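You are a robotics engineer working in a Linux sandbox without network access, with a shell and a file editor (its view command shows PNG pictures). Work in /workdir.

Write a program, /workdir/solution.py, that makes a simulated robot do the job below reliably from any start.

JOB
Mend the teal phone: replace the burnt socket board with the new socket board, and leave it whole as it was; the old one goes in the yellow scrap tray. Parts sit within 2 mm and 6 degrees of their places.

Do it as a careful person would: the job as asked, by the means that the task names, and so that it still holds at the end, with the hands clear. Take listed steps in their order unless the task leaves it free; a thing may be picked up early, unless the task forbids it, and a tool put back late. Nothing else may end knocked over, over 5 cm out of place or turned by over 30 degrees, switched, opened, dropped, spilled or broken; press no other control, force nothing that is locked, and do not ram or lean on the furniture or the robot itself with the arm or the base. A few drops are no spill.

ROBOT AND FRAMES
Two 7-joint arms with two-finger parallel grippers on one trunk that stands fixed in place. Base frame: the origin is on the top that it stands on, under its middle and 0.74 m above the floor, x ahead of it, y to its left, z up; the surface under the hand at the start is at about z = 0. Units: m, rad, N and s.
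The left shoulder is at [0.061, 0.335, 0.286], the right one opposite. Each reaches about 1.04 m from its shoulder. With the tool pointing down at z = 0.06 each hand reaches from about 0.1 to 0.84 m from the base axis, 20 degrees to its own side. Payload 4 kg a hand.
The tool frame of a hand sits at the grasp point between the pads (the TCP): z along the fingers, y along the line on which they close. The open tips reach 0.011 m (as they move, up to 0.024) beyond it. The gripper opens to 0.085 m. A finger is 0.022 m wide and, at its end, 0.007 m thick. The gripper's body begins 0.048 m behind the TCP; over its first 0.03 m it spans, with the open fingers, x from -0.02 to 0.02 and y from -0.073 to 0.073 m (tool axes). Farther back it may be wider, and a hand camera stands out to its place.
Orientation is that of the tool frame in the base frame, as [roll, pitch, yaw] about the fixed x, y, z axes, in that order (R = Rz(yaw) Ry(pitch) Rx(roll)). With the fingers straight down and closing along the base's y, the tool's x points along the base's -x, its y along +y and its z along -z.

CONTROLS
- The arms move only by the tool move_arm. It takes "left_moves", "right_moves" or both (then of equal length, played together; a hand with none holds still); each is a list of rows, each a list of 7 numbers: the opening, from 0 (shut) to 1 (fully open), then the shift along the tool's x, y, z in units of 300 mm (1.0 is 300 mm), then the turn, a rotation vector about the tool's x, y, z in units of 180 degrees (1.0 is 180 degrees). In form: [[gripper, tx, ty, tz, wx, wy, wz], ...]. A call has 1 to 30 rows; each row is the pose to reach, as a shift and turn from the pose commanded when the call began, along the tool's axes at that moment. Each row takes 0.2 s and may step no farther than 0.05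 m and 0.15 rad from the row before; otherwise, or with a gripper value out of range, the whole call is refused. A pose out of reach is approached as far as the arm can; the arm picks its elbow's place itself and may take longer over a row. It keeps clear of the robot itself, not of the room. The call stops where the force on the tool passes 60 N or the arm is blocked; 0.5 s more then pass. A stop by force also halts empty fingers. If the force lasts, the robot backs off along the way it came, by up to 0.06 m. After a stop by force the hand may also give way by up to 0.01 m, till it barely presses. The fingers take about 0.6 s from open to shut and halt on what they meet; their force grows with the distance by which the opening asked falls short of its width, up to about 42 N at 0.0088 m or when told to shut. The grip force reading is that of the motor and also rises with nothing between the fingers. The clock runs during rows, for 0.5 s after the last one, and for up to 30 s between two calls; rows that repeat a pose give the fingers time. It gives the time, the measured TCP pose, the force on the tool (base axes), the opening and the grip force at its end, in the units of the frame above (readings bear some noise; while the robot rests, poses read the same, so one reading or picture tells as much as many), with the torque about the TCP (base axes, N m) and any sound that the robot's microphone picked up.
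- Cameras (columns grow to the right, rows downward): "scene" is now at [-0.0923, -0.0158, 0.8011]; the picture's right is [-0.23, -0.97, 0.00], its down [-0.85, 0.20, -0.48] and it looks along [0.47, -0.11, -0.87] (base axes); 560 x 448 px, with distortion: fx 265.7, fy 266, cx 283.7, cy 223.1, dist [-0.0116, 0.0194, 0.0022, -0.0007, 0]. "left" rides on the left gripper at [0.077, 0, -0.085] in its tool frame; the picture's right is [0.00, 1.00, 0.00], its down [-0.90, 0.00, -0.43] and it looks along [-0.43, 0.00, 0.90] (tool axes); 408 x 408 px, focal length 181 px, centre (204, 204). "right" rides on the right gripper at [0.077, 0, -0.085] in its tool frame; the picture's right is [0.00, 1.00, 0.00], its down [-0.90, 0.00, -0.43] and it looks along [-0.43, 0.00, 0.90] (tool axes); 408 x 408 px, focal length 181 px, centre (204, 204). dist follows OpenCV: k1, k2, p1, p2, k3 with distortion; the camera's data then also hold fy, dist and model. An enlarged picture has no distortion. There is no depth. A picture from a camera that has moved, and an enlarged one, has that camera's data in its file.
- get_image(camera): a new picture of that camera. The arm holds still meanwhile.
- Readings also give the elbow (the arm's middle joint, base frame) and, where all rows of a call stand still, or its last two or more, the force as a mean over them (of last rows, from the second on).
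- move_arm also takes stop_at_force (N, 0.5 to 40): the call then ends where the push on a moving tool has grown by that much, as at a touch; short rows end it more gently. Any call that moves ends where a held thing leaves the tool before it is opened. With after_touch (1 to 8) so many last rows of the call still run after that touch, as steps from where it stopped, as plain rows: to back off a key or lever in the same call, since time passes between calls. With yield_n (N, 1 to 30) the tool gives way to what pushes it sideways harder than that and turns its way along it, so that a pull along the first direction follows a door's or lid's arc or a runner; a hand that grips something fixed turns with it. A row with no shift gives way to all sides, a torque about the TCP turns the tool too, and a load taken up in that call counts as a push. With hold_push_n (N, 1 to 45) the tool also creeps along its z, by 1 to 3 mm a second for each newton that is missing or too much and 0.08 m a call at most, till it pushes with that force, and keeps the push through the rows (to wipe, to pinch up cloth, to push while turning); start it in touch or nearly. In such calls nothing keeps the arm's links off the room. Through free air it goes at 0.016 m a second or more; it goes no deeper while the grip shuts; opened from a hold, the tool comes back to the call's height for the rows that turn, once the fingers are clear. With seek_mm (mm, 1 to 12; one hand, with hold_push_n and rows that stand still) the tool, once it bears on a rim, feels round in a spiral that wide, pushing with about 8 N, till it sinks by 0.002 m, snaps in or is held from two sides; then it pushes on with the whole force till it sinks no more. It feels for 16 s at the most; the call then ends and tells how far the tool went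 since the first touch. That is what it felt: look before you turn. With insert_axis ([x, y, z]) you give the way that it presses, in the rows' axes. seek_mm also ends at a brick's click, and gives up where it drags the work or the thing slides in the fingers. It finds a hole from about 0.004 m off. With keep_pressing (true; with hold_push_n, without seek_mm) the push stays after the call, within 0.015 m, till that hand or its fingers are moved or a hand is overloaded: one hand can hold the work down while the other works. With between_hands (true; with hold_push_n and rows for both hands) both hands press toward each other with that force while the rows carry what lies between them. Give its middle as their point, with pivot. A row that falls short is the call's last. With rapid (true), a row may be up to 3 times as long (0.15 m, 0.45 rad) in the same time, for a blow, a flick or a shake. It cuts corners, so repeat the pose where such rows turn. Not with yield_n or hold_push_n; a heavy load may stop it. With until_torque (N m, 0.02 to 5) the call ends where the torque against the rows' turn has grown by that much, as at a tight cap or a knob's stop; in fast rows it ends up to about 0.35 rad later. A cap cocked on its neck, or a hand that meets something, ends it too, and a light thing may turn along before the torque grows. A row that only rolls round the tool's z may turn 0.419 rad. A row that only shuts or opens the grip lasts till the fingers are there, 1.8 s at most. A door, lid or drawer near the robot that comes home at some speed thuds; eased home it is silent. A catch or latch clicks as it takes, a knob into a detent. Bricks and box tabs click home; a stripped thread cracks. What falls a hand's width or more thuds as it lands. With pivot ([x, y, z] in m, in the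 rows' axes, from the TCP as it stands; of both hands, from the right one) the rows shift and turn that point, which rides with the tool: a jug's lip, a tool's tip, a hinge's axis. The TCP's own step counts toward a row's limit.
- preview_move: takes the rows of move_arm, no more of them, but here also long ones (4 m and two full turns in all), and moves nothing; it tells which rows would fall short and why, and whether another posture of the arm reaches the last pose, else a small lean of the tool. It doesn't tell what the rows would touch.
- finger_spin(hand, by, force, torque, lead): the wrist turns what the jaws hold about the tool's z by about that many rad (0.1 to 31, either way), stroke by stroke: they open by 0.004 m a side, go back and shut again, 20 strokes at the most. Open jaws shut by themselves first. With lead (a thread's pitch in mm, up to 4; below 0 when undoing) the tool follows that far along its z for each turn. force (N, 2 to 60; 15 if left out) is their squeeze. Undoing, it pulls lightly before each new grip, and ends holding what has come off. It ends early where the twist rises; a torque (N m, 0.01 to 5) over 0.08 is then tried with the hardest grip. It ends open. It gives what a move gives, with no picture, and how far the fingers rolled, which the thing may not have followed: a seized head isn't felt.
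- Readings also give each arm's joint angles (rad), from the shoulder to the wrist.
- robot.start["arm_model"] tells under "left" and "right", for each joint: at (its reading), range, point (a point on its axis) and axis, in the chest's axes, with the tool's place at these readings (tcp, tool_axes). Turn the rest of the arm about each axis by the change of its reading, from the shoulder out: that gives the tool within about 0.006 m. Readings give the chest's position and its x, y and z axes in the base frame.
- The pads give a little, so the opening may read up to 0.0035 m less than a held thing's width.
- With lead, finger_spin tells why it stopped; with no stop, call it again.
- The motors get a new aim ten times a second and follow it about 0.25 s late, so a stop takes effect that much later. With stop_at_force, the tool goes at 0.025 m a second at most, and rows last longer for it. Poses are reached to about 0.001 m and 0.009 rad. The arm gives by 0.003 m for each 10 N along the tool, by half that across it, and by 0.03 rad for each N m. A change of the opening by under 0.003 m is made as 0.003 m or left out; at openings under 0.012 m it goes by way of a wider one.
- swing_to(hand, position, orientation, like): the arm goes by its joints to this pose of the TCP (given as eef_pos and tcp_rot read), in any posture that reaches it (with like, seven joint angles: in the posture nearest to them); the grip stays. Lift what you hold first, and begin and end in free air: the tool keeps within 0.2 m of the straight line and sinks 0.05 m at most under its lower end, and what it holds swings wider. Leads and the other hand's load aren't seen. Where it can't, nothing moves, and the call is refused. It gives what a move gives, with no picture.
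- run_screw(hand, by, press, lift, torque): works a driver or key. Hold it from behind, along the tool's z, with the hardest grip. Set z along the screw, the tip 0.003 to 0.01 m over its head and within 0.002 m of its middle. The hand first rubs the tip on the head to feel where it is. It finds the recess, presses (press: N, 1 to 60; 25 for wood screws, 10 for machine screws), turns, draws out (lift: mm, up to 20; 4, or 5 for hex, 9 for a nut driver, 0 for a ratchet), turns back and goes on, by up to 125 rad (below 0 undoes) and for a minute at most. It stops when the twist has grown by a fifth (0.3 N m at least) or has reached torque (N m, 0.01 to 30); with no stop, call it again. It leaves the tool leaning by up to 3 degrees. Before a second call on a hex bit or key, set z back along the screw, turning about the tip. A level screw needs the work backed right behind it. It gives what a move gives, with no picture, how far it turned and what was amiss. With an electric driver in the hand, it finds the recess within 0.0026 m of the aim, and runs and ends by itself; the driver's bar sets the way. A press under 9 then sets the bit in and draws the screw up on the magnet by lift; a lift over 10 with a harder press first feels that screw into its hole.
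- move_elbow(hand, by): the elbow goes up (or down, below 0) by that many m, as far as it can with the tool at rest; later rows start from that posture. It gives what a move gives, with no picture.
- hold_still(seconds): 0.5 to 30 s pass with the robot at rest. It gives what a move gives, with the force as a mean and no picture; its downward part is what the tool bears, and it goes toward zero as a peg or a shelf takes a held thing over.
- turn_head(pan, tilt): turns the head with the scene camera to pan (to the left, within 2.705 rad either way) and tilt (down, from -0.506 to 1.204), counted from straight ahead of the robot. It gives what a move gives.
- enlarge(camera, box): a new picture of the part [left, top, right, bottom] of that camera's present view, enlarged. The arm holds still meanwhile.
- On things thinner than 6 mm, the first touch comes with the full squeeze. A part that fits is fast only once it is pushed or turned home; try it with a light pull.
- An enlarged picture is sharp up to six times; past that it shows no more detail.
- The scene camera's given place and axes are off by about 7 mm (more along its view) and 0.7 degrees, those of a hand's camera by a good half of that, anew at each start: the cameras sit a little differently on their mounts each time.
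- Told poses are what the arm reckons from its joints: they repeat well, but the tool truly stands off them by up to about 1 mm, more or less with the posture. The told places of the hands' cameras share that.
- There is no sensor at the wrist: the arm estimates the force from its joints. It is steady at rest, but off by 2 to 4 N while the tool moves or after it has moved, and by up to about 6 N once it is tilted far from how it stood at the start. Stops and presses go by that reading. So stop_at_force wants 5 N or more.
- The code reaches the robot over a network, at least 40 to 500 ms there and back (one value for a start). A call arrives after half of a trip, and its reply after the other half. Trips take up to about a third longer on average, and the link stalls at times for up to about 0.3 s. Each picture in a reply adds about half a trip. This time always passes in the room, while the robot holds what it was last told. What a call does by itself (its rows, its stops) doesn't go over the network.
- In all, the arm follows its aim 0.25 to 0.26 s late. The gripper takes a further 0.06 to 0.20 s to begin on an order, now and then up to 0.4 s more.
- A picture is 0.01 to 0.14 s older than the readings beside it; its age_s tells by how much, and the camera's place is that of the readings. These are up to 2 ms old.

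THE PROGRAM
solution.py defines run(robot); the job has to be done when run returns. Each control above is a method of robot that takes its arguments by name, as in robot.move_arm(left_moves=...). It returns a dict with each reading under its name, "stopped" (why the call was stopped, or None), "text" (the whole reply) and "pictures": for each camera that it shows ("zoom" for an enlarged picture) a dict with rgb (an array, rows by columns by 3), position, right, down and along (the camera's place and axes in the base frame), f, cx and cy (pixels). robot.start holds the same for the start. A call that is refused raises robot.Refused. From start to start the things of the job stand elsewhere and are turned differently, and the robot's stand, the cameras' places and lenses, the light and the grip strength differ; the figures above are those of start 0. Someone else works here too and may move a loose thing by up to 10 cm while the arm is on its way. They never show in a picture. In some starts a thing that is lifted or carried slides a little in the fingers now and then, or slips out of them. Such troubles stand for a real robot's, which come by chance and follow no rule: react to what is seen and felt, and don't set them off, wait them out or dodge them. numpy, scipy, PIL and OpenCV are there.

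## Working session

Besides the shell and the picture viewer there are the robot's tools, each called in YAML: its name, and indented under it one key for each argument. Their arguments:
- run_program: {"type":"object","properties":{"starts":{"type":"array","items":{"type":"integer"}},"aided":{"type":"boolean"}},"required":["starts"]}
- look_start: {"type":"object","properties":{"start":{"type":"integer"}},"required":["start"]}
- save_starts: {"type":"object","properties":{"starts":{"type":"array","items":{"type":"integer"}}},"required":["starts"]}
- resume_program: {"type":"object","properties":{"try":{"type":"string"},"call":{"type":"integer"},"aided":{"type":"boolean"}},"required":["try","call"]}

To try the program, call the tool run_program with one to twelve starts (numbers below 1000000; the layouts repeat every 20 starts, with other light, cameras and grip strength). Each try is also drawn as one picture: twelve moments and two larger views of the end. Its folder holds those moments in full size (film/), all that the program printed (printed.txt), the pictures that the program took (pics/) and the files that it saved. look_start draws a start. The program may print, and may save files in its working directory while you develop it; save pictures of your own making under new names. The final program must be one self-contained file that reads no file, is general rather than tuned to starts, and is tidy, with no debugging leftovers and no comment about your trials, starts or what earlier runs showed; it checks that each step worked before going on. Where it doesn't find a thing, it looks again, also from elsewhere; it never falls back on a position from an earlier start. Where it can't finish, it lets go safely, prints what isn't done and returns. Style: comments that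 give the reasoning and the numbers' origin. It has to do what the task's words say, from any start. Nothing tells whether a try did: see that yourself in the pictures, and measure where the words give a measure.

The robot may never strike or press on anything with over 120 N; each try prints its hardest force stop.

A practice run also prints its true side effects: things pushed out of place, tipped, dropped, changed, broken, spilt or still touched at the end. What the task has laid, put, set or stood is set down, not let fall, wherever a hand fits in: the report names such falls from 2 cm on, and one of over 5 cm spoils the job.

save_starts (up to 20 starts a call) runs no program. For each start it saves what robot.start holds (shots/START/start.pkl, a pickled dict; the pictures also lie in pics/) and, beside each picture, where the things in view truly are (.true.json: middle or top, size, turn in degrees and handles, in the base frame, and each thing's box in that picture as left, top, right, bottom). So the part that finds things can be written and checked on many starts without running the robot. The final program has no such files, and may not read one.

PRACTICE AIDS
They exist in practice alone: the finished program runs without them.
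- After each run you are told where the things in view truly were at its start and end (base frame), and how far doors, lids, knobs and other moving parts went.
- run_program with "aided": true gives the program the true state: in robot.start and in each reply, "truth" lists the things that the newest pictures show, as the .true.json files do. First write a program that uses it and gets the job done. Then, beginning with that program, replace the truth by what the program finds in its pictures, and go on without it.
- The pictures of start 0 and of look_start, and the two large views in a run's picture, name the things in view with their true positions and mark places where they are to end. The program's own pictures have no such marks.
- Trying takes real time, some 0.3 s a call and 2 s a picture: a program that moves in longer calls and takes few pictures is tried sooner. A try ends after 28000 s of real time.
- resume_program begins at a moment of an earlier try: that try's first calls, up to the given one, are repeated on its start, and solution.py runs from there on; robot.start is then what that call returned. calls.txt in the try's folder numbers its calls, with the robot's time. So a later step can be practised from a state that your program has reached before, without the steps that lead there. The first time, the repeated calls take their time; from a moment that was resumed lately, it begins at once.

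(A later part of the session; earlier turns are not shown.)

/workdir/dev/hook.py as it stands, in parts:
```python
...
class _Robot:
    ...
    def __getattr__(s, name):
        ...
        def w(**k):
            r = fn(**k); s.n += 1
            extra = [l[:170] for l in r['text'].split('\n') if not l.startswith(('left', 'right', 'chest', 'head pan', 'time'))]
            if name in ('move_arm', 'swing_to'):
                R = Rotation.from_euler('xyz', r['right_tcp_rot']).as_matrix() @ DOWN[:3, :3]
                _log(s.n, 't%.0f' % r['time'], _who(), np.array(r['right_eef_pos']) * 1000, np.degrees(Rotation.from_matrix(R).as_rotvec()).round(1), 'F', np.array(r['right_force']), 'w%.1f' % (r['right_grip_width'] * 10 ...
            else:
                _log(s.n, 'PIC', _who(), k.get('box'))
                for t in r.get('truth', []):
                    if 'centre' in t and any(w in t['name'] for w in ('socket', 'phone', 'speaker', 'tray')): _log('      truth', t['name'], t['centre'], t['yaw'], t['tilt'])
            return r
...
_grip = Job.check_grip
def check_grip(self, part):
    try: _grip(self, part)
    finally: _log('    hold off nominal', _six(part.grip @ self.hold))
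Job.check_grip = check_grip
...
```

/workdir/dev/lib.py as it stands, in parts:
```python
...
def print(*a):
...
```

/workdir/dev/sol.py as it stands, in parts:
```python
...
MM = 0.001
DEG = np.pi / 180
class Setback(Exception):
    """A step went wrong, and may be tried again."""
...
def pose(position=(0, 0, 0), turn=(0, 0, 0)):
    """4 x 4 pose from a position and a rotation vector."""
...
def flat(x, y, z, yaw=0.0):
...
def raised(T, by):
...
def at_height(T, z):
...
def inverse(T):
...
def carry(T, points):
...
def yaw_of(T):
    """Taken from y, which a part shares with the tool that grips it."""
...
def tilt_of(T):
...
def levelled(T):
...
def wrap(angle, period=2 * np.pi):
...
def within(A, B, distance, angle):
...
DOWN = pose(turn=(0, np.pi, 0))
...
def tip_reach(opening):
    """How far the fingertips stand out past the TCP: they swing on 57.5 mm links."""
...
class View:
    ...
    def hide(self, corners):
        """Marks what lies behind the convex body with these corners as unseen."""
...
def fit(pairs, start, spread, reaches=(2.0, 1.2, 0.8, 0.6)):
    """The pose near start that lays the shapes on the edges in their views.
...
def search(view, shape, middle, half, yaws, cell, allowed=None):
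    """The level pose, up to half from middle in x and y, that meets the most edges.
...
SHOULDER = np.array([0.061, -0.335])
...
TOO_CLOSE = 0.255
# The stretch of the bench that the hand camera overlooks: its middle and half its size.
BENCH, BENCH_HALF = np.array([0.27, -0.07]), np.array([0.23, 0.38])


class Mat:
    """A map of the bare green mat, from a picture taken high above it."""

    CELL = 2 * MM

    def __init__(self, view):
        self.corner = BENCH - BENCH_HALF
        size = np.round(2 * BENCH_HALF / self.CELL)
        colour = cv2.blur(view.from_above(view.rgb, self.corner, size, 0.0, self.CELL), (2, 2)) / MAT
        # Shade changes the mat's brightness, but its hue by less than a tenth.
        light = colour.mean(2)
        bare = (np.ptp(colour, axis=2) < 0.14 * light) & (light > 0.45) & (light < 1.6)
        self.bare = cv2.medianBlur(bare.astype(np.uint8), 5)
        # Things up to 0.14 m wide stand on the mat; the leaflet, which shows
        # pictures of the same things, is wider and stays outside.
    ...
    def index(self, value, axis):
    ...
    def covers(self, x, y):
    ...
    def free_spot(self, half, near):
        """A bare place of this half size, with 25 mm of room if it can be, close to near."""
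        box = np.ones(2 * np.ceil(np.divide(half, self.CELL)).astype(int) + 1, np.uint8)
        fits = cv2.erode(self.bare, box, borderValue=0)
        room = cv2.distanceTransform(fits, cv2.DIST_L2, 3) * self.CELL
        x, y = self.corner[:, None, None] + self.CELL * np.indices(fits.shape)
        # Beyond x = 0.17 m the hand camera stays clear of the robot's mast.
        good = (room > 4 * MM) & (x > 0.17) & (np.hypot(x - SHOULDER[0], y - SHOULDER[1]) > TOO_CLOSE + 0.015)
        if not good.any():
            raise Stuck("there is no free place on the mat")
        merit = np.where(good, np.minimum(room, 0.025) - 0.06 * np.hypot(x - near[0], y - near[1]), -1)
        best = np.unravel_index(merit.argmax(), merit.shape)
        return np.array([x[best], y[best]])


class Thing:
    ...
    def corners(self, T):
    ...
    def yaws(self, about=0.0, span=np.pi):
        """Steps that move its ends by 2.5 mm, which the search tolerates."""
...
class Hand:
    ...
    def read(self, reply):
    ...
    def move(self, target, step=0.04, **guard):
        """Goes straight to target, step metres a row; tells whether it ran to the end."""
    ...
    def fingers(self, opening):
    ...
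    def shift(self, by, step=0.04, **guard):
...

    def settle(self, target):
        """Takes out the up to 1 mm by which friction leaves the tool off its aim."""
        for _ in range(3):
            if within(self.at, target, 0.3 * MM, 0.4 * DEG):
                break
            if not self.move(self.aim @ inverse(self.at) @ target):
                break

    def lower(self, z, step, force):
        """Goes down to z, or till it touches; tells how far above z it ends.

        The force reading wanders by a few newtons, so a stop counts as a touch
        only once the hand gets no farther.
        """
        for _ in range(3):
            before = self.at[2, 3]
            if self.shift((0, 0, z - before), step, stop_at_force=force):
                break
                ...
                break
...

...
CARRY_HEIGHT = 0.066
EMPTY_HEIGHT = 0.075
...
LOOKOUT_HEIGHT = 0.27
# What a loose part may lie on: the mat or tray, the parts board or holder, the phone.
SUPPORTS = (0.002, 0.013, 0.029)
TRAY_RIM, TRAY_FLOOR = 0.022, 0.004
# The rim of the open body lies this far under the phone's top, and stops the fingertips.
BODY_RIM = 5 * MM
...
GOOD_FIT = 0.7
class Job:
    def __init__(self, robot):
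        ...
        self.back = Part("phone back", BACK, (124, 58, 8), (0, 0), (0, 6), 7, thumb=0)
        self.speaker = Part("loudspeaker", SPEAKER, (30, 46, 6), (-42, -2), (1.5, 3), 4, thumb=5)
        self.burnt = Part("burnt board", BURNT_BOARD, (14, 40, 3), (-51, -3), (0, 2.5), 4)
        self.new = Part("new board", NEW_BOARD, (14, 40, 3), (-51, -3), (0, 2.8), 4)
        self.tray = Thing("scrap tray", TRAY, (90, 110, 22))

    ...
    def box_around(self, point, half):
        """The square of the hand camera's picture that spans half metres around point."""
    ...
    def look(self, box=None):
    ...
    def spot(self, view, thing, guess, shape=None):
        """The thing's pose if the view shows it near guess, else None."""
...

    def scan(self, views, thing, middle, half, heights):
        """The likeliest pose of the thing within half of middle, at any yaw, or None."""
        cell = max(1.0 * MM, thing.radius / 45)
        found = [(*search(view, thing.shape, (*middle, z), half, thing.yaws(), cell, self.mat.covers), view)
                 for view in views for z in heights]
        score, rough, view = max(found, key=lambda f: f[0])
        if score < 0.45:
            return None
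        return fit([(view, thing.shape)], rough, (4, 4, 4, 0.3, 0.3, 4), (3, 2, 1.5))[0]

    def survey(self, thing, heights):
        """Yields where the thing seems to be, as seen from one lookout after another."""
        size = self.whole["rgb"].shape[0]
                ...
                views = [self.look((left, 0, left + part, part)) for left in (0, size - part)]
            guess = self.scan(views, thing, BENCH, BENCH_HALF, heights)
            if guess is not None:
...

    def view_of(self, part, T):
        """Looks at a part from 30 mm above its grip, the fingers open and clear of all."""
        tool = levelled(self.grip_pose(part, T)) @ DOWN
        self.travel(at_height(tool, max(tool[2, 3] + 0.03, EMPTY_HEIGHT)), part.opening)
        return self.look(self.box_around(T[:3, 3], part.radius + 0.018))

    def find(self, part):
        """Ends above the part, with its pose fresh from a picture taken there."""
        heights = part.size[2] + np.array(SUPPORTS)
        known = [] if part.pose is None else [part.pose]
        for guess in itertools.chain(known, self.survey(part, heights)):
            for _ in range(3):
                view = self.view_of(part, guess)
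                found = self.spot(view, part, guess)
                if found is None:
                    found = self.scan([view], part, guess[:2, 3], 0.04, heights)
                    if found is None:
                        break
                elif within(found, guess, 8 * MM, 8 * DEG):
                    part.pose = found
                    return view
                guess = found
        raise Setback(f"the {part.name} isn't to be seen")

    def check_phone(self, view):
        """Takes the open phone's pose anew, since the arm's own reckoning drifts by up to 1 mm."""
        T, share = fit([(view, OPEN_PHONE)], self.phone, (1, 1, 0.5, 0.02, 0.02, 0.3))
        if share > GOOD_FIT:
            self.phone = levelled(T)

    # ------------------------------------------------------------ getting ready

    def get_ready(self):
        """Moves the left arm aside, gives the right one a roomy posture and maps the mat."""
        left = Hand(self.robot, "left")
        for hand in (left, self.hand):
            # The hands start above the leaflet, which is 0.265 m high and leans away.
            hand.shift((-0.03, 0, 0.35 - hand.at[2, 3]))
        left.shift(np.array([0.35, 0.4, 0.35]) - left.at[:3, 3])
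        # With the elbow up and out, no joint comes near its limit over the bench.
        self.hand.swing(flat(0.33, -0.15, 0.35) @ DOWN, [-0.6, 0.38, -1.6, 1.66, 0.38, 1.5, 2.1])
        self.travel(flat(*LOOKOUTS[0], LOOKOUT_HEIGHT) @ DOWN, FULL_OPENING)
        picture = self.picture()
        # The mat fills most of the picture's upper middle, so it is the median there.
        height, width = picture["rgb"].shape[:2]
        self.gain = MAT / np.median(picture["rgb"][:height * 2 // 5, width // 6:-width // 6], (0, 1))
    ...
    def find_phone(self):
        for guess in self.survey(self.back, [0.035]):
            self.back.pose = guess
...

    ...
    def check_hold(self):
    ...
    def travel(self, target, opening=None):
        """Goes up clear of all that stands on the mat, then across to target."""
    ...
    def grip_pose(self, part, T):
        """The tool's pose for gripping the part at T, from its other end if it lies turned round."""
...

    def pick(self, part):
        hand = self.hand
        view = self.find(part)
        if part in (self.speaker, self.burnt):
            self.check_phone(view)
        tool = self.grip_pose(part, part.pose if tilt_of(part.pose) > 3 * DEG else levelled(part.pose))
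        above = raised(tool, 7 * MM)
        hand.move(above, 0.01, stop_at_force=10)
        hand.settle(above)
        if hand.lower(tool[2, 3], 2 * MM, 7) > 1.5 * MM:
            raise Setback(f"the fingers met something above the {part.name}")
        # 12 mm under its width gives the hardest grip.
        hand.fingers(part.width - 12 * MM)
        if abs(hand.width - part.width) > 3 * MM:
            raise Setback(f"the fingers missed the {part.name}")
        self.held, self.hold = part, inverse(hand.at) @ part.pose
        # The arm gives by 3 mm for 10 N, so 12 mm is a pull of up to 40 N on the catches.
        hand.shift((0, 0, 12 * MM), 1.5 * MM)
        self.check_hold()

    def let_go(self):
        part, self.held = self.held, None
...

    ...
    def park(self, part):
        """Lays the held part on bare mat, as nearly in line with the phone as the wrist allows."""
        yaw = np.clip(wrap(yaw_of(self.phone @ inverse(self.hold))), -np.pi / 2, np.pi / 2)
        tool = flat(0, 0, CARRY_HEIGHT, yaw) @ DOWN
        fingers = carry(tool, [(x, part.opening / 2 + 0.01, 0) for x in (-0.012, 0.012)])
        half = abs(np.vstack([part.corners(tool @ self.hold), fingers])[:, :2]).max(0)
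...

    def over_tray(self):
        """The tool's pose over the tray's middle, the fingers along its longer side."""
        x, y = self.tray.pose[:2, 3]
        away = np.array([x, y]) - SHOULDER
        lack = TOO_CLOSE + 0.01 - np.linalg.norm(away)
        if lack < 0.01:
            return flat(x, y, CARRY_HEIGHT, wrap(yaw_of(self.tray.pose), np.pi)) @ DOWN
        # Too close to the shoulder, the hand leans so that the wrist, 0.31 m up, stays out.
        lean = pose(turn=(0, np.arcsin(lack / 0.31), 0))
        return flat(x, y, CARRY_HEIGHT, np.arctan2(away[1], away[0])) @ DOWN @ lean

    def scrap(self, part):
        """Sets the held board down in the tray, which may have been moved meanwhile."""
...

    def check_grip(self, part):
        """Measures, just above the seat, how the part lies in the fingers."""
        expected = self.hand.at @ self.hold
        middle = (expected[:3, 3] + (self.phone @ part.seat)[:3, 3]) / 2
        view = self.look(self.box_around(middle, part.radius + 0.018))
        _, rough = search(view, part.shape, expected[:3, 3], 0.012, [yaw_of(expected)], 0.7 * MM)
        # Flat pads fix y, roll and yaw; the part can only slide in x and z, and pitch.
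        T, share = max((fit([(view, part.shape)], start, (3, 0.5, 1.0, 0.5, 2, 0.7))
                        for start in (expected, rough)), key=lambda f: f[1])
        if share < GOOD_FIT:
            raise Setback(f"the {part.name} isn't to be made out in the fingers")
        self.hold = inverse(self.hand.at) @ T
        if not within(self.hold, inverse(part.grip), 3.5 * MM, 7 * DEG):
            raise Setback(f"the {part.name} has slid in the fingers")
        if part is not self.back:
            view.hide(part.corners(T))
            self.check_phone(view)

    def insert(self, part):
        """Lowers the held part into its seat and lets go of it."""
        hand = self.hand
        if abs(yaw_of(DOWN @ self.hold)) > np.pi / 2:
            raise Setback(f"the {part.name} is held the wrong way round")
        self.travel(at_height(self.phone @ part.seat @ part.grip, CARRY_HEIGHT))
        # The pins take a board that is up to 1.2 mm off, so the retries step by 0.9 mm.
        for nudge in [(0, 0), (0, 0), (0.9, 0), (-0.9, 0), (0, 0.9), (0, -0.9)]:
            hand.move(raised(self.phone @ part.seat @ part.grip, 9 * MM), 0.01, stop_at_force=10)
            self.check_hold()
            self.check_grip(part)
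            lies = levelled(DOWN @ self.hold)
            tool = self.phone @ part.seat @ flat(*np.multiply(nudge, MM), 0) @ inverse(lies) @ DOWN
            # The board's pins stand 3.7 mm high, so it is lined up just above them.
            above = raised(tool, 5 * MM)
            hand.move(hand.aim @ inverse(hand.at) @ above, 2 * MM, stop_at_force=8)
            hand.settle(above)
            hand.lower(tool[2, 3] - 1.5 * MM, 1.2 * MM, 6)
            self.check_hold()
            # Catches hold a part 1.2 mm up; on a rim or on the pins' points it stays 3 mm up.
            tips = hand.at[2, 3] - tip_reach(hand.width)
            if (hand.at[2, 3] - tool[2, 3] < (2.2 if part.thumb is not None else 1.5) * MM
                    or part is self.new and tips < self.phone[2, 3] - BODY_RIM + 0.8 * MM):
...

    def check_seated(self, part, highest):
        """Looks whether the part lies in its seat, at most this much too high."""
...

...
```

```bash
cd /workdir && cp dev/sol.py dev/sol_v1.py && python3 - <<'E'
s=open('dev/sol.py').read()
def rep(a,b,n=1):
    global s
    assert s.count(a)==n,(s.count(a),a)
    s=s.replace(a,b)

# --- lean
rep('''# The stretch of the bench that the hand camera overlooks: its middle and half its size.
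BENCH, BENCH_HALF = np.array([0.27, -0.07]), np.array([0.23, 0.38])

''','''# The stretch of the bench that the hand camera overlooks: its middle and half its size.
BENCH, BENCH_HALF = np.array([0.27, -0.07]), np.array([0.23, 0.38])


def in_reach(tool):
    """The tool's pose, leant if need be so that the wrist, 0.31 m up it, stays off the shoulder.

    It leans about the closing line, so the pads stay flat on a part, and a
    rounded corner of the tips (6 mm aside, 16 mm past the TCP) takes their place.
    """
    for lean in sorted(np.arange(-30, 31, 3) * DEG, key=abs):
        corner = pose((-6 * MM * np.sign(lean), 0, 16 * MM))
        leant = tool @ pose((0, 0, 16 * MM), (0, lean, 0)) @ inverse(corner)
        if np.linalg.norm(carry(leant, (0, 0, -0.31))[:2] - SHOULDER) > TOO_CLOSE:
            return leant
    return tool

''')
rep('''        # Beyond x = 0.17 m the hand camera stays clear of the robot's mast.
        good = (room > 4 * MM) & (x > 0.17) & (np.hypot(x - SHOULDER[0], y - SHOULDER[1]) > TOO_CLOSE + 0.015)
''','''        # Beyond x = 0.17 m the hand camera stays clear of the robot's mast.
        reach = np.hypot(x - SHOULDER[0], y - SHOULDER[1])
        good = (room > 4 * MM) & (x > 0.17) & (reach > TOO_CLOSE + 0.015)
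''')

# --- settle out
a=s.index('    def settle(self, target):'); b=s.index('    def lower(self')
s=s[:a]+'''    def line_up(self, target, step, **guard):
        """Goes to a target nearby, allowing for most of what the tool now stands off its aim.

        Friction leaves up to 1 mm, of which about half is new with each move.
        """
        off = self.aim[:3, 3] - self.at[:3, 3]
        return self.move(pose(0.6 * off) @ target, step, **guard)

'''+s[b:]

# --- survey with ruled out places
rep('''    def scan(self, views, thing, middle, half, heights):
        """The likeliest pose of the thing within half of middle, at any yaw, or None."""
        cell = max(1.0 * MM, thing.radius / 45)
        found = [(*search(view, thing.shape, (*middle, z), half, thing.yaws(), cell, self.mat.covers), view)
                 for view in views for z in heights]
        score, rough, view = max(found, key=lambda f: f[0])
        if score < 0.45:
            return None
        return fit([(view, thing.shape)], rough, (4, 4, 4, 0.3, 0.3, 4), (3, 2, 1.5))[0]

    def survey(self, thing, heights):
''','''    def scan(self, views, thing, middle, half, heights, ruled_out=()):
        """The likeliest pose of the thing within half of middle, at any yaw, or None."""
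        def allowed(x, y):
            mask = self.mat.covers(x, y)
            for T in ruled_out:
                mask = mask & (np.hypot(x - T[0, 3], y - T[1, 3]) > 0.02)
            return mask

        cell = max(1.0 * MM, thing.radius / 45)
        found = [(*search(view, thing.shape, (*middle, z), half, thing.yaws(), cell, allowed), view)
                 for view in views for z in heights]
        score, rough, view = max(found, key=lambda f: f[0])
        if score < 0.45:
            return None
        return fit([(view, thing.shape)], rough, (4, 4, 1.5, 0.3, 0.3, 4), (3, 2, 1.5))[0]

    def survey(self, thing, heights, ruled_out=()):
''')
rep('guess = self.scan(views, thing, BENCH, BENCH_HALF, heights)','guess = self.scan(views, thing, BENCH, BENCH_HALF, heights, ruled_out)')
rep('''        tool = levelled(self.grip_pose(part, T)) @ DOWN
        self.travel(at_height(tool, max(tool[2, 3] + 0.03, EMPTY_HEIGHT)), part.opening)
''','''        tool = levelled(self.grip_pose(part, T)) @ DOWN
        self.travel(in_reach(at_height(tool, max(tool[2, 3] + 0.03, EMPTY_HEIGHT))), part.opening)
''')
a=s.index('    def find(self, part):'); b=s.index('    def check_phone(self')
s=s[:a]+'''    def find(self, part):
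        """Ends above the part, with its pose fresh from a picture taken there."""
        heights = part.size[2] + np.array(SUPPORTS)
        known = [] if part.pose is None else [part.pose]
        # From afar the two boards look alike.
        ruled_out = [self.burnt.pose] if part is self.new else []
        for guess in itertools.chain(known, self.survey(part, heights, ruled_out)):
            for _ in range(3):
                view = self.view_of(part, guess)
                found = self.spot(view, part, guess)
                if found is None:
                    found = self.scan([view], part, guess[:2, 3], 0.04, heights, ruled_out)
                    if found is None:
                        break
                elif within(found, guess, 8 * MM, 8 * DEG):
                    part.pose = found
                    return view
                guess = found
            if guess is not None and part.pose is not guess:
                ruled_out.append(guess)
        raise Setback(f"the {part.name} isn't to be seen")

    def settled(self, view, part, T):
        """The pose T, made exact where the part lies level on a support of known height.

        One picture tells a small part's height only to a millimetre or so.
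        """
        heights = self.phone[2, 3] - PHONE_TOP + part.size[2] + np.array([0.0, PARTS_BOARD])
        if within(T, self.phone @ part.seat, 4 * MM, 8 * DEG):
            if part is not self.back:
                self.check_phone(view)
            heights = np.array([(self.phone @ part.seat)[2, 3]])
        z = heights[abs(heights - T[2, 3]).argmin()]
        if abs(z - T[2, 3]) > 2 * MM or tilt_of(T) > 3 * DEG:
            return T
        level, share = fit([(view, part.shape)], at_height(levelled(T), z), (2, 2, 0.2, 0.05, 0.05, 2))
        return level if share > GOOD_FIT else T

'''+s[b:]

rep('''# What a loose part may lie on: the mat or tray, the parts board or holder, the phone.
SUPPORTS = (0.002, 0.013, 0.029)
TRAY_RIM, TRAY_FLOOR = 0.022, 0.004
''','''PHONE_TOP, PARTS_BOARD, TRAY_RIM, TRAY_FLOOR = 0.035, 0.013, 0.022, 0.004
# What a loose part may lie on: the mat or tray, the parts board or holder, the phone.
SUPPORTS = (0.002, PARTS_BOARD, 0.029)
''')
rep('self.survey(self.back, [0.035])','self.survey(self.back, [PHONE_TOP])')
rep("(-42, -2), (1.5, 3), 4, thumb=5)","(-42, -2), (1.5, 4), 4, thumb=5)")
rep("(-51, -3), (0, 2.5), 4)","(-51, -3), (0, 3), 4)")
rep("(-51, -3), (0, 2.8), 4)","(-51, -3), (0, 3.4), 4)")

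a=s.index('    def pick(self, part):'); b=s.index('    def let_go(self')
s=s[:a]+'''    def pick(self, part):
        hand = self.hand
        view = self.find(part)
        part.pose = self.settled(view, part, part.pose)
        tool = in_reach(self.grip_pose(part, part.pose))
        if not hand.move(raised(tool, 7 * MM), 0.01, stop_at_force=10):
            raise Setback(f"the fingers didn't get down to the {part.name}")
        if hand.lower(tool[2, 3], 2 * MM, 7) > 1.5 * MM:
            raise Setback(f"the fingers met something above the {part.name}")
        # 12 mm under its width gives the hardest grip.
        hand.fingers(part.width - 12 * MM)
        if abs(hand.width - part.width) > 3 * MM:
            raise Setback(f"the fingers missed the {part.name}")
        self.hold = inverse(hand.at) @ part.pose
        self.check_grip(part)
        self.held = part
        # The arm gives by 3 mm for 10 N, so 12 mm is a pull of up to 40 N on the catches.
        hand.shift((0, 0, 12 * MM), 1.5 * MM)
        self.check_hold()

'''+s[b:]

rep('''        yaw = np.clip(wrap(yaw_of(self.phone @ inverse(self.hold))), -np.pi / 2, np.pi / 2)
        tool = flat(0, 0, CARRY_HEIGHT, yaw) @ DOWN
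''','''        tool = self.phone @ inverse(self.hold)
        tool = flat(0, 0, 0, np.clip(yaw_of(tool), -np.pi / 2, np.pi / 2) - yaw_of(tool)) @ tool
        tool[:3, 3] = 0, 0, CARRY_HEIGHT
''')
a=s.index('    def over_tray(self):'); b=s.index('    def scrap(self')
s=s[:a]+'''    def over_tray(self):
        """The tool's pose over the tray's middle: closing along its length, or fit to lean."""
        x, y = self.tray.pose[:2, 3]
        away = np.array([x, y]) - SHOULDER
        yaw = wrap(yaw_of(self.tray.pose), np.pi)
        if np.linalg.norm(away) < TOO_CLOSE:
            yaw = np.arctan2(away[1], away[0])
        return in_reach(flat(x, y, CARRY_HEIGHT, yaw) @ DOWN)

'''+s[b:]

a=s.index('    def check_grip(self, part):'); b=s.index('    def check_seated(self')
s=s[:a]+'''    def check_grip(self, part):
        """Measures how the part lies in the fingers; gives the view that showed it."""
        expected = self.hand.at @ self.hold
        view = self.look(self.box_around(expected[:3, 3] - (0, 0, 4 * MM), part.radius + 0.018))
        _, rough = search(view, part.shape, expected[:3, 3], 0.012, [yaw_of(expected)], 0.7 * MM)
        # Flat pads fix y, roll and yaw; the part can only slide in x and z, and pitch.
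        T, share = max((fit([(view, part.shape)], start, (3, 1, 0.6, 0.5, 2, 1))
                        for start in (expected, rough)), key=lambda f: f[1])
        if share < GOOD_FIT:
            raise Setback(f"the {part.name} isn't to be made out in the fingers")
        self.hold = inverse(self.hand.at) @ T
        view.hide(part.corners(T))
        return view

    def check_square(self, part):
        """A part goes into its seat only if it is held about as planned."""
        if not within(self.hold, inverse(part.grip), 3.5 * MM, 7 * DEG):
            raise Setback(f"the {part.name} sits askew in the fingers")

    def insert(self, part):
        """Lowers the held part into its seat and lets go of it."""
        hand = self.hand
        self.check_square(part)
        self.travel(at_height(self.phone @ part.seat @ part.grip, CARRY_HEIGHT))
        # The pins take a board that is up to 1.2 mm off, so the retries step by 0.9 mm.
        for nudge in [(0, 0), (0, 0), (0.9, 0), (-0.9, 0), (0, 0.9), (0, -0.9)]:
            hand.move(raised(self.phone @ part.seat @ part.grip, 9 * MM), 0.01, stop_at_force=10)
            self.check_hold()
            view = self.check_grip(part)
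            self.check_square(part)
            if part is not self.back:
                self.check_phone(view)
            lies = levelled(DOWN @ self.hold)
            tool = self.phone @ part.seat @ flat(*np.multiply(nudge, MM), 0) @ inverse(lies) @ DOWN
            # The board's pins stand 3.7 mm high, so it is lined up just above them.
            hand.line_up(raised(tool, 5 * MM), 2 * MM, stop_at_force=8)
            hand.line_up(raised(tool, 4 * MM), 2 * MM, stop_at_force=8)
            hand.lower(tool[2, 3] - 1.5 * MM, 1.2 * MM, 6)
            self.check_hold()
            # Catches hold a part 1.2 mm up; on a rim or on the pins' points it stays 3 mm up.
            tips = hand.at[2, 3] - tip_reach(hand.width)
            if (hand.at[2, 3] - tool[2, 3] < (2.2 if part.thumb is not None else 1.5) * MM
                    or part is self.new and tips < self.phone[2, 3] - BODY_RIM + 0.8 * MM):
                self.let_go()
                return
        raise Setback(f"the {part.name} doesn't go into its seat")

'''+s[b:]
rep('''            hand.line_up(raised(tool, 4 * MM), 2 * MM, stop_at_force=8)
''','')
open('dev/sol.py','w').write(s)

h=open('dev/hook.py').read()
h=h.replace("    try: _grip(self, part)\n","    try: return _grip(self, part)\n")
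h=h.replace("if not l.startswith(('left', 'right', 'chest', 'head pan', 'time'))]","if 'reach' in l or not l.startswith(('left', 'right', 'chest', 'head pan', 'time'))]")
open('dev/hook.py','w').write(h)
E
export PYTHONPATH=dev:$PYTHONPATH; python3 - <<'E'
from sol import *
np.set_printoptions(precision=3,suppress=True)
for p in [(0.3,-0.1),(0.2,-0.25),(0.1,-0.15)]:
    T=flat(*p,0.025)@DOWN; L=in_reach(T)
    tips=[carry(L,(x,0,0.016)) for x in (-0.006,0.006)]
    print(p,np.degrees(tilt_of(L)),L[:3,3],tips)
E
cat dev/sol.py dev/hook.py > solution.py
```

```text
(0.3, -0.1) 0.0 [ 0.3   -0.1    0.025] [array([ 0.306, -0.1  ,  0.009]), array([ 0.294, -0.1  ,  0.009])]
(0.2, -0.25) 20.999999999999982 [ 0.2   -0.25   0.026] [array([ 0.2  , -0.25 ,  0.009]), array([ 0.189, -0.25 ,  0.013])]
(0.1, -0.15) 26.999999999999996 [ 0.102 -0.15   0.026] [array([ 0.1  , -0.15 ,  0.009]), array([ 0.089, -0.15 ,  0.014])]
```

run_program:
  starts: [3,5,6,11,12,13]

```text
start 3: the program ran to its end; ended at 470 s after 231 calls; force stops 0; side effects: none; picture: runs/020_start3/film.png
truly, at the start (base frame, m): new socket board middle [0.317, 0.138, 0.015], turned -75.0 degrees; teal phone back middle [0.274, -0.04, 0.031], turned -90.0 degrees; yellow scrap tray top [0.149, -0.161, 0.004], turned -60.0 degrees; leaflet middle [0.549, -0.149, 0.133], turned -92.0 degrees; pencil middle [0.599, 0.236, 0.089], turned -9.0 degrees; pen middle [0.613, 0.208, 0.075], turned 49.0 degrees; pen middle [0.639, 0.204, 0.075], turned 111.0 degrees; small parts board middle [0.317, 0.138, 0.007], turned -75.0 degrees; blue metal sleeve middle [0.381, 0.285, 0.043], turned -90.0 degrees; pencil middle [0.662, 0.225, 0.089], turned 170.0 degrees; marker pen middle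 [0.627, 0.247, 0.072], turned 37.0 degrees; purple round cell middle [0.304, 0.241, 0.037], turned -90.0 degrees; pot of pens middle [0.63, 0.231, 0.049], turned -70.0 degrees; purple round cell middle [0.304, 0.273, 0.037], turned -90.0 degrees; purple round cell middle [0.304, 0.305, 0.037], turned -90.0 degrees; orange dust cap middle [0.234, 0.22, 0.005], turned -90.0 degrees
truly, at the end (base frame, m): new socket board middle [0.223, -0.04, 0.03], turned -91.0 degrees; loudspeaker module middle [0.237, 0.019, 0.009], turned -141.0 degrees; teal phone back middle [0.306, -0.162, 0.004], turned -90.0 degrees; burnt socket board middle [0.141, -0.167, 0.006], turned -26.0 degrees; yellow scrap tray top [0.149, -0.161, 0.004], turned -60.0 degrees; small parts board middle [0.317, 0.138, 0.007], turned -75.0 degrees; purple round cell middle [0.304, 0.241, 0.037], turned -90.0 degrees; purple round cell middle [0.304, 0.273, 0.037], turned -90.0 degrees; orange dust cap middle [0.234, 0.22, 0.005], turned -90.0 degrees; blue metal sleeve middle [0.381, 0.285, 0.043], turned -90.0 degrees; purple round cell middle [0.304, 0.305, 0.037], turned -90.0 degrees; orange dust cap middle [0.179, 0.22, 0.005], turned -90.0 degrees; purple round cell middle [0.304, 0.369, 0.037], turned -90.0 degrees; purple round cell middle [0.304, 0.337, 0.037], turned -90.0 degrees; black cell holder middle [0.304, 0.305, 0.008], turned -90.0 degrees; leaflet middle [0.548, 0.5, 0.133], turned -90.0 degrees
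Trying again: the loudspeaker slipped out of the fingers.
Trying again: the loudspeaker isn't to be seen.
Trying again: the loudspeaker isn't to be seen.
Trying again: the loudspeaker isn't to be seen.
Trying again: the loudspeaker isn't to be seen.
Trying again: the loudspeaker isn't to be seen.
Trying again: the loudspeaker isn't to be seen.
Trying again: the loudspeaker isn't to be seen.
Stopped: the loudspeaker couldn't be brought to its place. Not done: snap the loudspeaker in; snap the back on.

start 5: the program ran to its end; ended at 272 s after 181 calls; force stops 0; side effects: none; picture: runs/020_start5/film.png
truly, at the start (base frame, m): new socket board middle [0.178, 0.097, 0.015], turned -105.0 degrees; teal phone back middle [0.274, -0.04, 0.031], turned -90.0 degrees; yellow scrap tray top [0.287, -0.18, 0.004], turned -65.0 degrees; leaflet middle [0.485, -0.099, 0.133], turned -92.0 degrees; pencil middle [0.599, 0.236, 0.089], turned -9.0 degrees; pen middle [0.613, 0.208, 0.075], turned 49.0 degrees; pen middle [0.639, 0.204, 0.075], turned 111.0 degrees; blue metal sleeve middle [0.381, 0.285, 0.043], turned -90.0 degrees; purple round cell middle [0.304, 0.241, 0.037], turned -90.0 degrees; marker pen middle [0.627, 0.247, 0.072], turned 37.0 degrees; pencil middle [0.662, 0.225, 0.089], turned 170.0 degrees; pen middle [0.649, 0.252, 0.075], turned -132.0 degrees; yellow scrap tray middle [0.287, -0.18, 0.011], turned -65.0 degrees; purple round cell middle [0.304, 0.273, 0.037], turned -90.0 degrees; pot of pens middle [0.63, 0.231, 0.049], turned -70.0 degrees; purple round cell middle [0.304, 0.305, 0.037], turned -90.0 degrees
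truly, at the end (base frame, m): teal phone back middle [0.274, -0.04, 0.031], turned -90.0 degrees; burnt socket board middle [0.285, -0.182, 0.006], turned -65.0 degrees; yellow scrap tray top [0.287, -0.18, 0.004], turned -65.0 degrees; yellow scrap tray middle [0.287, -0.18, 0.011], turned -65.0 degrees; leaflet middle [0.485, -0.099, 0.133], turned -92.0 degrees; small parts board middle [0.178, 0.097, 0.007], turned -105.0 degrees; orange dust cap middle [0.234, 0.22, 0.005], turned -90.0 degrees; purple round cell middle [0.304, 0.241, 0.037], turned -90.0 degrees; purple round cell middle [0.304, 0.369, 0.037], turned -90.0 degrees; purple round cell middle [0.304, 0.337, 0.037], turned -90.0 degrees; orange dust cap middle [0.179, 0.22, 0.005], turned -90.0 degrees; blue metal sleeve middle [0.381, 0.285, 0.043], turned -90.0 degrees; purple round cell middle [0.304, 0.305, 0.037], turned -90.0 degrees; purple round cell middle [0.304, 0.273, 0.037], turned -90.0 degrees; leaflet middle [0.548, 0.5, 0.133], turned -90.0 degrees; black cell holder middle [0.304, 0.305, 0.008], turned -90.0 degrees
Trying again: the fingers met something above the phone back.
Trying again: the phone back isn't to be seen.
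Trying again: the phone back isn't to be seen.
The phone is mended.

start 6: the program ran to its end; ended at 180 s after 142 calls; force stops 0; side effects: none; picture: runs/020_start6/film.png
truly, at the start (base frame, m): new socket board middle [0.164, 0.06, 0.015], turned -80.0 degrees; teal phone back middle [0.274, -0.04, 0.031], turned -90.0 degrees; yellow scrap tray top [0.292, -0.238, 0.004], turned -83.0 degrees; pencil middle [0.599, 0.236, 0.089], turned -9.0 degrees; pen middle [0.613, 0.208, 0.075], turned 49.0 degrees; pen middle [0.639, 0.204, 0.075], turned 111.0 degrees; pencil middle [0.662, 0.225, 0.089], turned 170.0 degrees; marker pen middle [0.627, 0.247, 0.072], turned 37.0 degrees; pen middle [0.649, 0.252, 0.075], turned -132.0 degrees; pot of pens middle [0.63, 0.231, 0.049], turned -70.0 degrees; leaflet middle [0.554, -0.165, 0.133], turned -89.0 degrees; yellow scrap tray middle [0.292, -0.238, 0.011], turned -83.0 degrees; blue metal sleeve middle [0.381, 0.285, 0.043], turned -90.0 degrees; purple round cell middle [0.304, 0.241, 0.037], turned -90.0 degrees; purple round cell middle [0.304, 0.273, 0.037], turned -90.0 degrees; purple round cell middle [0.304, 0.305, 0.037], turned -90.0 degrees
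truly, at the end (base frame, m): teal phone back middle [0.274, -0.04, 0.031], turned -90.0 degrees; burnt socket board middle [0.284, -0.245, 0.006], turned -68.0 degrees; yellow scrap tray top [0.292, -0.238, 0.004], turned -83.0 degrees; small parts board middle [0.164, 0.06, 0.007], turned -80.0 degrees; yellow scrap tray middle [0.292, -0.238, 0.011], turned -83.0 degrees; leaflet middle [0.554, -0.165, 0.133], turned -89.0 degrees; orange dust cap middle [0.234, 0.22, 0.005], turned -90.0 degrees; purple round cell middle [0.304, 0.241, 0.037], turned -90.0 degrees; purple round cell middle [0.304, 0.369, 0.037], turned -90.0 degrees; purple round cell middle [0.304, 0.337, 0.037], turned -90.0 degrees; orange dust cap middle [0.179, 0.22, 0.005], turned -90.0 degrees; blue metal sleeve middle [0.381, 0.285, 0.043], turned -90.0 degrees; purple round cell middle [0.304, 0.305, 0.037], turned -90.0 degrees; purple round cell middle [0.304, 0.273, 0.037], turned -90.0 degrees; leaflet middle [0.548, 0.5, 0.133], turned -90.0 degrees; black cell holder middle [0.304, 0.305, 0.008], turned -90.0 degrees
The phone is mended.

start 11: the program ran to its end; ended at 197 s after 145 calls; force stops 0; side effects: none; picture: runs/020_start11/film.png
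truly, at the start (base frame, m): new socket board middle [0.258, 0.035, 0.015], turned -109.0 degrees; teal phone back middle [0.324, -0.09, 0.031], turned -90.0 degrees; yellow scrap tray top [0.279, -0.288, 0.004], turned -53.0 degrees; leaflet middle [0.542, -0.103, 0.133], turned -94.0 degrees; pencil middle [0.649, 0.186, 0.089], turned -9.0 degrees; pen middle [0.663, 0.158, 0.075], turned 49.0 degrees; yellow scrap tray middle [0.279, -0.288, 0.011], turned -53.0 degrees; purple round cell middle [0.354, 0.191, 0.037], turned -90.0 degrees; pen middle [0.689, 0.154, 0.075], turned 111.0 degrees; blue metal sleeve middle [0.431, 0.235, 0.043], turned -90.0 degrees; pencil middle [0.712, 0.175, 0.089], turned 170.0 degrees; small parts board middle [0.258, 0.035, 0.007], turned -109.0 degrees; purple round cell middle [0.354, 0.223, 0.037], turned -90.0 degrees; marker pen middle [0.677, 0.197, 0.072], turned 37.0 degrees; purple round cell middle [0.354, 0.255, 0.037], turned -90.0 degrees; pot of pens middle [0.68, 0.181, 0.049], turned -70.0 degrees
truly, at the end (base frame, m): new socket board middle [0.273, -0.09, 0.03], turned -90.0 degrees; teal phone back middle [0.324, -0.09, 0.031], turned -90.0 degrees; burnt socket board middle [0.274, -0.292, 0.006], turned -79.0 degrees; yellow scrap tray top [0.279, -0.288, 0.004], turned -53.0 degrees; small parts board middle [0.258, 0.035, 0.007], turned -109.0 degrees; leaflet middle [0.542, -0.103, 0.133], turned -94.0 degrees; yellow scrap tray middle [0.279, -0.288, 0.011], turned -53.0 degrees; orange dust cap middle [0.284, 0.17, 0.005], turned -90.0 degrees; purple round cell middle [0.354, 0.191, 0.037], turned -90.0 degrees; purple round cell middle [0.354, 0.319, 0.037], turned -90.0 degrees; orange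 dust cap middle [0.229, 0.17, 0.005], turned -90.0 degrees; purple round cell middle [0.354, 0.287, 0.037], turned -90.0 degrees; purple round cell middle [0.354, 0.255, 0.037], turned -90.0 degrees; purple round cell middle [0.354, 0.223, 0.037], turned -90.0 degrees; steel assembly stand middle [0.314, 0.45, 0.009], turned -90.0 degrees; blue metal sleeve middle [0.431, 0.235, 0.043], turned -90.0 degrees
The phone is mended.

start 12: the program ran to its end; ended at 207 s after 141 calls; force stops 0; side effects: none; picture: runs/020_start12/film.png
truly, at the start (base frame, m): new socket board middle [0.324, 0.094, 0.015], turned -65.0 degrees; teal phone back middle [0.324, -0.09, 0.031], turned -90.0 degrees; yellow scrap tray top [0.11, -0.106, 0.004], turned -87.0 degrees; pencil middle [0.649, 0.186, 0.089], turned -9.0 degrees; blue metal sleeve middle [0.431, 0.235, 0.043], turned -90.0 degrees; purple round cell middle [0.354, 0.191, 0.037], turned -90.0 degrees; leaflet middle [0.586, -0.103, 0.133], turned -92.0 degrees; pen middle [0.663, 0.158, 0.075], turned 49.0 degrees; purple round cell middle [0.354, 0.223, 0.037], turned -90.0 degrees; pen middle [0.689, 0.154, 0.075], turned 111.0 degrees; small parts board middle [0.324, 0.094, 0.007], turned -65.0 degrees; purple round cell middle [0.354, 0.255, 0.037], turned -90.0 degrees; pencil middle [0.712, 0.175, 0.089], turned 170.0 degrees; marker pen middle [0.677, 0.197, 0.072], turned 37.0 degrees; pen middle [0.699, 0.202, 0.075], turned -132.0 degrees; purple round cell middle [0.354, 0.287, 0.037], turned -90.0 degrees
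truly, at the end (base frame, m): new socket board middle [0.273, -0.09, 0.03], turned -90.0 degrees; teal phone back middle [0.324, -0.09, 0.031], turned -90.0 degrees; burnt socket board middle [0.106, -0.111, 0.006], turned -11.0 degrees; yellow scrap tray top [0.11, -0.106, 0.004], turned -87.0 degrees; small parts board middle [0.324, 0.094, 0.007], turned -65.0 degrees; leaflet middle [0.586, -0.103, 0.133], turned -92.0 degrees; yellow scrap tray middle [0.11, -0.106, 0.011], turned -87.0 degrees; orange dust cap middle [0.284, 0.17, 0.005], turned -90.0 degrees; purple round cell middle [0.354, 0.191, 0.037], turned -90.0 degrees; purple round cell middle [0.354, 0.319, 0.037], turned -90.0 degrees; orange dust cap middle [0.229, 0.17, 0.005], turned -90.0 degrees; purple round cell middle [0.354, 0.287, 0.037], turned -90.0 degrees; purple round cell middle [0.354, 0.255, 0.037], turned -90.0 degrees; purple round cell middle [0.354, 0.223, 0.037], turned -90.0 degrees; steel assembly stand middle [0.314, 0.45, 0.009], turned -90.0 degrees; blue metal sleeve middle [0.431, 0.235, 0.043], turned -90.0 degrees
The phone is mended.

start 13: the program ran to its end; ended at 83 s after 50 calls; force stops 0; side effects: none; picture: runs/020_start13/film.png
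truly, at the start (base frame, m): new socket board middle [0.23, 0.126, 0.015], turned -60.0 degrees; teal phone back middle [0.274, -0.04, 0.031], turned -90.0 degrees; yellow scrap tray top [0.28, -0.213, 0.004], turned -122.0 degrees; pencil middle [0.599, 0.236, 0.089], turned -9.0 degrees; pen middle [0.613, 0.208, 0.075], turned 49.0 degrees; leaflet middle [0.488, -0.108, 0.133], turned -86.0 degrees; pen middle [0.639, 0.204, 0.075], turned 111.0 degrees; blue metal sleeve middle [0.381, 0.285, 0.043], turned -90.0 degrees; pencil middle [0.662, 0.225, 0.089], turned 170.0 degrees; marker pen middle [0.627, 0.247, 0.072], turned 37.0 degrees; purple round cell middle [0.304, 0.241, 0.037], turned -90.0 degrees; pot of pens middle [0.63, 0.231, 0.049], turned -70.0 degrees; purple round cell middle [0.304, 0.273, 0.037], turned -90.0 degrees; purple round cell middle [0.304, 0.305, 0.037], turned -90.0 degrees; small parts board middle [0.23, 0.126, 0.007], turned -60.0 degrees; purple round cell middle [0.304, 0.337, 0.037], turned -90.0 degrees
truly, at the end (base frame, m): new socket board middle [0.23, 0.126, 0.015], turned -60.0 degrees; loudspeaker module middle [0.232, -0.04, 0.03], turned -90.0 degrees; teal phone back middle [0.347, 0.169, 0.004], turned -101.0 degrees; yellow scrap tray top [0.28, -0.213, 0.004], turned -122.0 degrees; purple round cell middle [0.304, 0.241, 0.037], turned -90.0 degrees; purple round cell middle [0.304, 0.273, 0.037], turned -90.0 degrees; blue metal sleeve middle [0.382, 0.288, 0.043], turned -90.0 degrees; purple round cell middle [0.304, 0.305, 0.037], turned -90.0 degrees; orange dust cap middle [0.234, 0.22, 0.005], turned -90.0 degrees; small parts board middle [0.23, 0.126, 0.007], turned -60.0 degrees; black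 cell holder middle [0.304, 0.305, 0.008], turned -90.0 degrees; purple round cell middle [0.304, 0.337, 0.037], turned -90.0 degrees; orange dust cap middle [0.179, 0.22, 0.005], turned -90.0 degrees; purple round cell middle [0.304, 0.369, 0.037], turned -90.0 degrees; white cell spacer middle [0.234, 0.325, 0.011], turned -90.0 degrees; pencil middle [0.599, 0.236, 0.089], turned -9.0 degrees
Trying again: the phone back slipped out of the fingers.
Trying again: the fingers didn't get down to the phone back.
Stopped: there is no free place on the mat. Not done: take the back off; take the loudspeaker out; put the burnt board in the scrap tray; set the new board on its pins; snap the loudspeaker in; snap the back on.
```

```bash
cd /workdir && cut -c1-190 runs/020_start13/log.txt | sed -n 1,200p | tail -n +18
```

```text
17 PIC survey<find_phone<run None
    search scan<survey<find_phone 0.84 [272.72 -40.84  35.     0.     0.     0.  ]
    fit scan<survey<find_phone q0.94 [272.86 -40.91  38.11  -0.01   0.     0.04] d [ 0.14 -0.07  3.11 -0.01  0.    0.04]
18 t31 travel<view_of<find [272.7 -40.4  81.1] [-0.1  0.  -0. ] F [0.  0.6 0.8] w72.0 g0
19 PIC view_of<find<find_phone [102, 125, 302, 325]
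    search spot<find<find_phone 0.88 [268.36 -40.51  38.11   0.     0.     0.04]
    fit spot<find<find_phone q0.94 [272.87 -40.55  34.35  -0.03   0.22  -0.04] d [ 0.01  0.36 -3.76 -0.02  0.21 -0.08]
20 t33 travel<view_of<find [272.9 -40.6  77.8] [-0.1 -0.1 -0. ] F [0.6 0.3 0.6] w71.7 g0
21 PIC view_of<find<pick [103, 125, 303, 325]
    search spot<find<pick 0.97 [272.57 -40.85  34.35   0.     0.    -0.04]
    fit spot<find<pick q0.96 [273.14 -40.63  34.33  -0.05   0.37  -0.02] d [ 0.26 -0.08 -0.02 -0.02  0.16  0.02]
    fit settled<pick<bring q0.91 [273.1  -40.64  34.29  -0.01   0.02  -0.02] d [-0.04 -0.01 -0.06 -0.01  0.02 -0.  ]
22 t36 pick<bring<run [273.  -40.2  54.2] [-0.1  0.  -0. ] F [ 1.  -1.5  0.3] w72.0 g0
23 t38 lower<pick<bring [272.5 -40.8  47.6] [-0.1  0.  -0. ] F [ 0.9 -0.3  1.5] w71.7 g0
24 t39 fingers<pick<bring [272.7 -40.4  48.1] [ 0.1 -0.1  0. ] F [0.8 0.7 1.8] w58.0 g33
25 PIC check_grip<check_grip<pick [85, 127, 319, 361]
    search check_grip<check_grip<pick 0.80 [273.   -40.74  34.29   0.     0.    -0.02]
    fit check_grip<check_grip<pick q0.98 [273.43 -40.48  34.51  -0.06   0.09  -0.03] d [ 0.33  0.16  0.22 -0.06  0.07 -0.01]
    fit check_grip<check_grip<pick q0.98 [273.43 -40.48  34.51  -0.06   0.09  -0.03] d [ 0.43  0.27  0.22 -0.06  0.09 -0.01]
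    hold off nominal [ 0.7  -0.1  -0.41 -0.16  0.2  -0.05]
26 t43 pick<bring<run [273.5 -40.9  60. ] [-0.1 -0.1  0. ] F [ 0.7 -1.4 -0.8] w58.0 g33 heard: pop
27 t44 travel<park<bring [272.9 -41.   65.7] [-0.1 -0.1  0. ] F [ 0.7 -0.7 -1.5] w58.0 g33
28 t47 travel<park<bring [343.7 168.8  66.4] [ 0.2 -0.5  0. ] F [ 1.3 -0.6 -2.8] w58.0 g33
29 t48 lower<set_down<park [343.9 167.8  45.6] [ 0.  -0.3 -0.1] F [1.5 0.1 0.7] w45.6 g0 stopped in row 3 (right hand): the held thing left the tool; the commanded pose is now the measured o
30 t50 lower<set_down<park [344.2 168.1  28.6] [ 0.1 -0.4  0. ] F [ 2.3 -1.7  4.1] w45.9 g1
!!!! the phone back slipped out of the fingers
31 t52 fingers<withdraw<withdraw [343.8 168.1  27. ] [ 0.1 -0.4  0. ] F [ 2.4 -0.7  2.4] w54.0 g0
32 t54 withdraw<withdraw<bring [344.  168.2  75.3] [ 0.1 -0.4  0. ] F [ 1.1 -0.7 -1.1] w54.0 g0
33 t55 travel<view_of<find [345.1 168.   74.6] [ 0.1  0.1 -0. ] F [ 0.4  0.1 -0.6] w72.0 g0
34 PIC view_of<find<pick [115, 124, 291, 300]
    search spot<find<pick 0.76 [346.8  169.12   8.     0.     0.   -10.03]
    fit spot<find<pick q1.00 [347.12 169.51   6.76  -0.02   0.37 -10.93] d [  2.12   1.48  -1.24  -0.02   0.37 -10.9 ]
35 t57 travel<view_of<find [346.9 169.2  74.5] [  0.    0.1 -11. ] F [-0.1 -0.3  0.5] w72.0 g0
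36 PIC view_of<find<pick [116, 125, 290, 299]
    search spot<find<pick 0.90 [347.52 169.21   6.76   0.     0.   -10.93]
    fit spot<find<pick q1.00 [347.44 169.2    6.7   -0.12   0.47 -10.98] d [ 0.37 -0.24 -0.05 -0.11  0.09 -0.05]
    fit settled<pick<bring q0.91 [346.62 169.33   7.15  -0.     0.   -11.02] d [-0.83 -0.02 -0.2  -0.    0.   -0.04]
37 t60 pick<bring<run [347.2 169.7  53.3] [  0.7  -0.3 -10.9] F [ 1.9 -1.  -0.2] w72.0 g0 stopped in row 4 (right hand): the force on the tool changed by as much as was asked; the commanded 
!!!! the fingers didn't get down to the phone back
38 t62 fingers<withdraw<withdraw [346.7 169.   53.3] [  0.1  -0.3 -10.9] F [ 2.2 -1.  -0.4] w80.1 g0
39 t63 withdraw<withdraw<bring [347.5 169.4  75.4] [  0.1  -0.3 -11. ] F [ 0.8 -0.5 -1.3] w80.1 g0
40 t65 travel<view_of<find [346.2 168.7  75. ] [ -0.4   0.2 -10.9] F [1.1 0.4 0.1] w72.0 g0
41 PIC view_of<find<pick [117, 125, 291, 299]
    search spot<find<pick 0.84 [346.32 169.73   7.15   0.     0.   -11.02]
    fit spot<find<pick q0.98 [347.08 169.31   6.52  -0.16   0.38 -11.  ] d [ 0.45  0.07 -0.63 -0.19  0.36  0.01]
    fit settled<pick<bring q0.91 [346.2  169.45   7.11  -0.     0.01 -11.04] d [-0.89 -0.03 -0.24 -0.    0.01 -0.04]
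42 t69 pick<bring<run [345.8 168.9  27.5] [ -0.4   0.2 -10.9] F [ 1.3 -0.6  0.5] w72.0 g0
43 t70 lower<pick<bring [346.1 168.5  19.6] [ -0.5   0.2 -10.9] F [ 0.5 -0.1 -0.4] w72.0 g0
44 t72 fingers<pick<bring [346.  169.1  20.4] [ -0.7   0.3 -11. ] F [ 1.2 -0.5 -0.9] w58.0 g33
45 PIC check_grip<check_grip<pick [86, 127, 320, 361]
    search check_grip<check_grip<pick 0.64 [346.8  168.65   7.11   0.     0.   -11.04]
    fit check_grip<check_grip<pick q1.00 [347.11 168.46   6.93  -0.04   0.23 -11.08] d [ 1.08 -0.79 -0.18 -0.06  0.22 -0.04]
    fit check_grip<check_grip<pick q1.00 [347.11 168.46   6.93  -0.03   0.23 -11.08] d [ 0.34 -0.13 -0.18 -0.05  0.22 -0.04]
    hold off nominal [ 1.26 -0.24 -0.29  0.66 -0.01 -0.1 ]
46 t75 pick<bring<run [345.6 168.5  31.9] [ -0.7   0.2 -10.9] F [ 0.6 -2.  -3.1] w58.0 g33
!!!! there is no free place on the mat
47 t77 lower<withdraw<withdraw [345.8 168.7  20.3] [ -0.8   0.2 -11. ] F [ 1.3 -1.7  1. ] w58.0 g33
48 t79 fingers<let_go<withdraw [345.8 168.7  20.3] [ -0.7   0.2 -10.9] F [ 1.3 -1.6  0.6] w72.0 g0
49 t81 withdraw<withdraw<run [346.1 169.3  75. ] [ -0.7   0.2 -10.9] F [ 1.2 -1.1 -1.1] w72.0 g0
50 t83 run<run<<module> [346.3 170.3 180.2] [ -0.7   0.2 -10.9] F [2.8 0.5 1.1] w72.0 g0
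```

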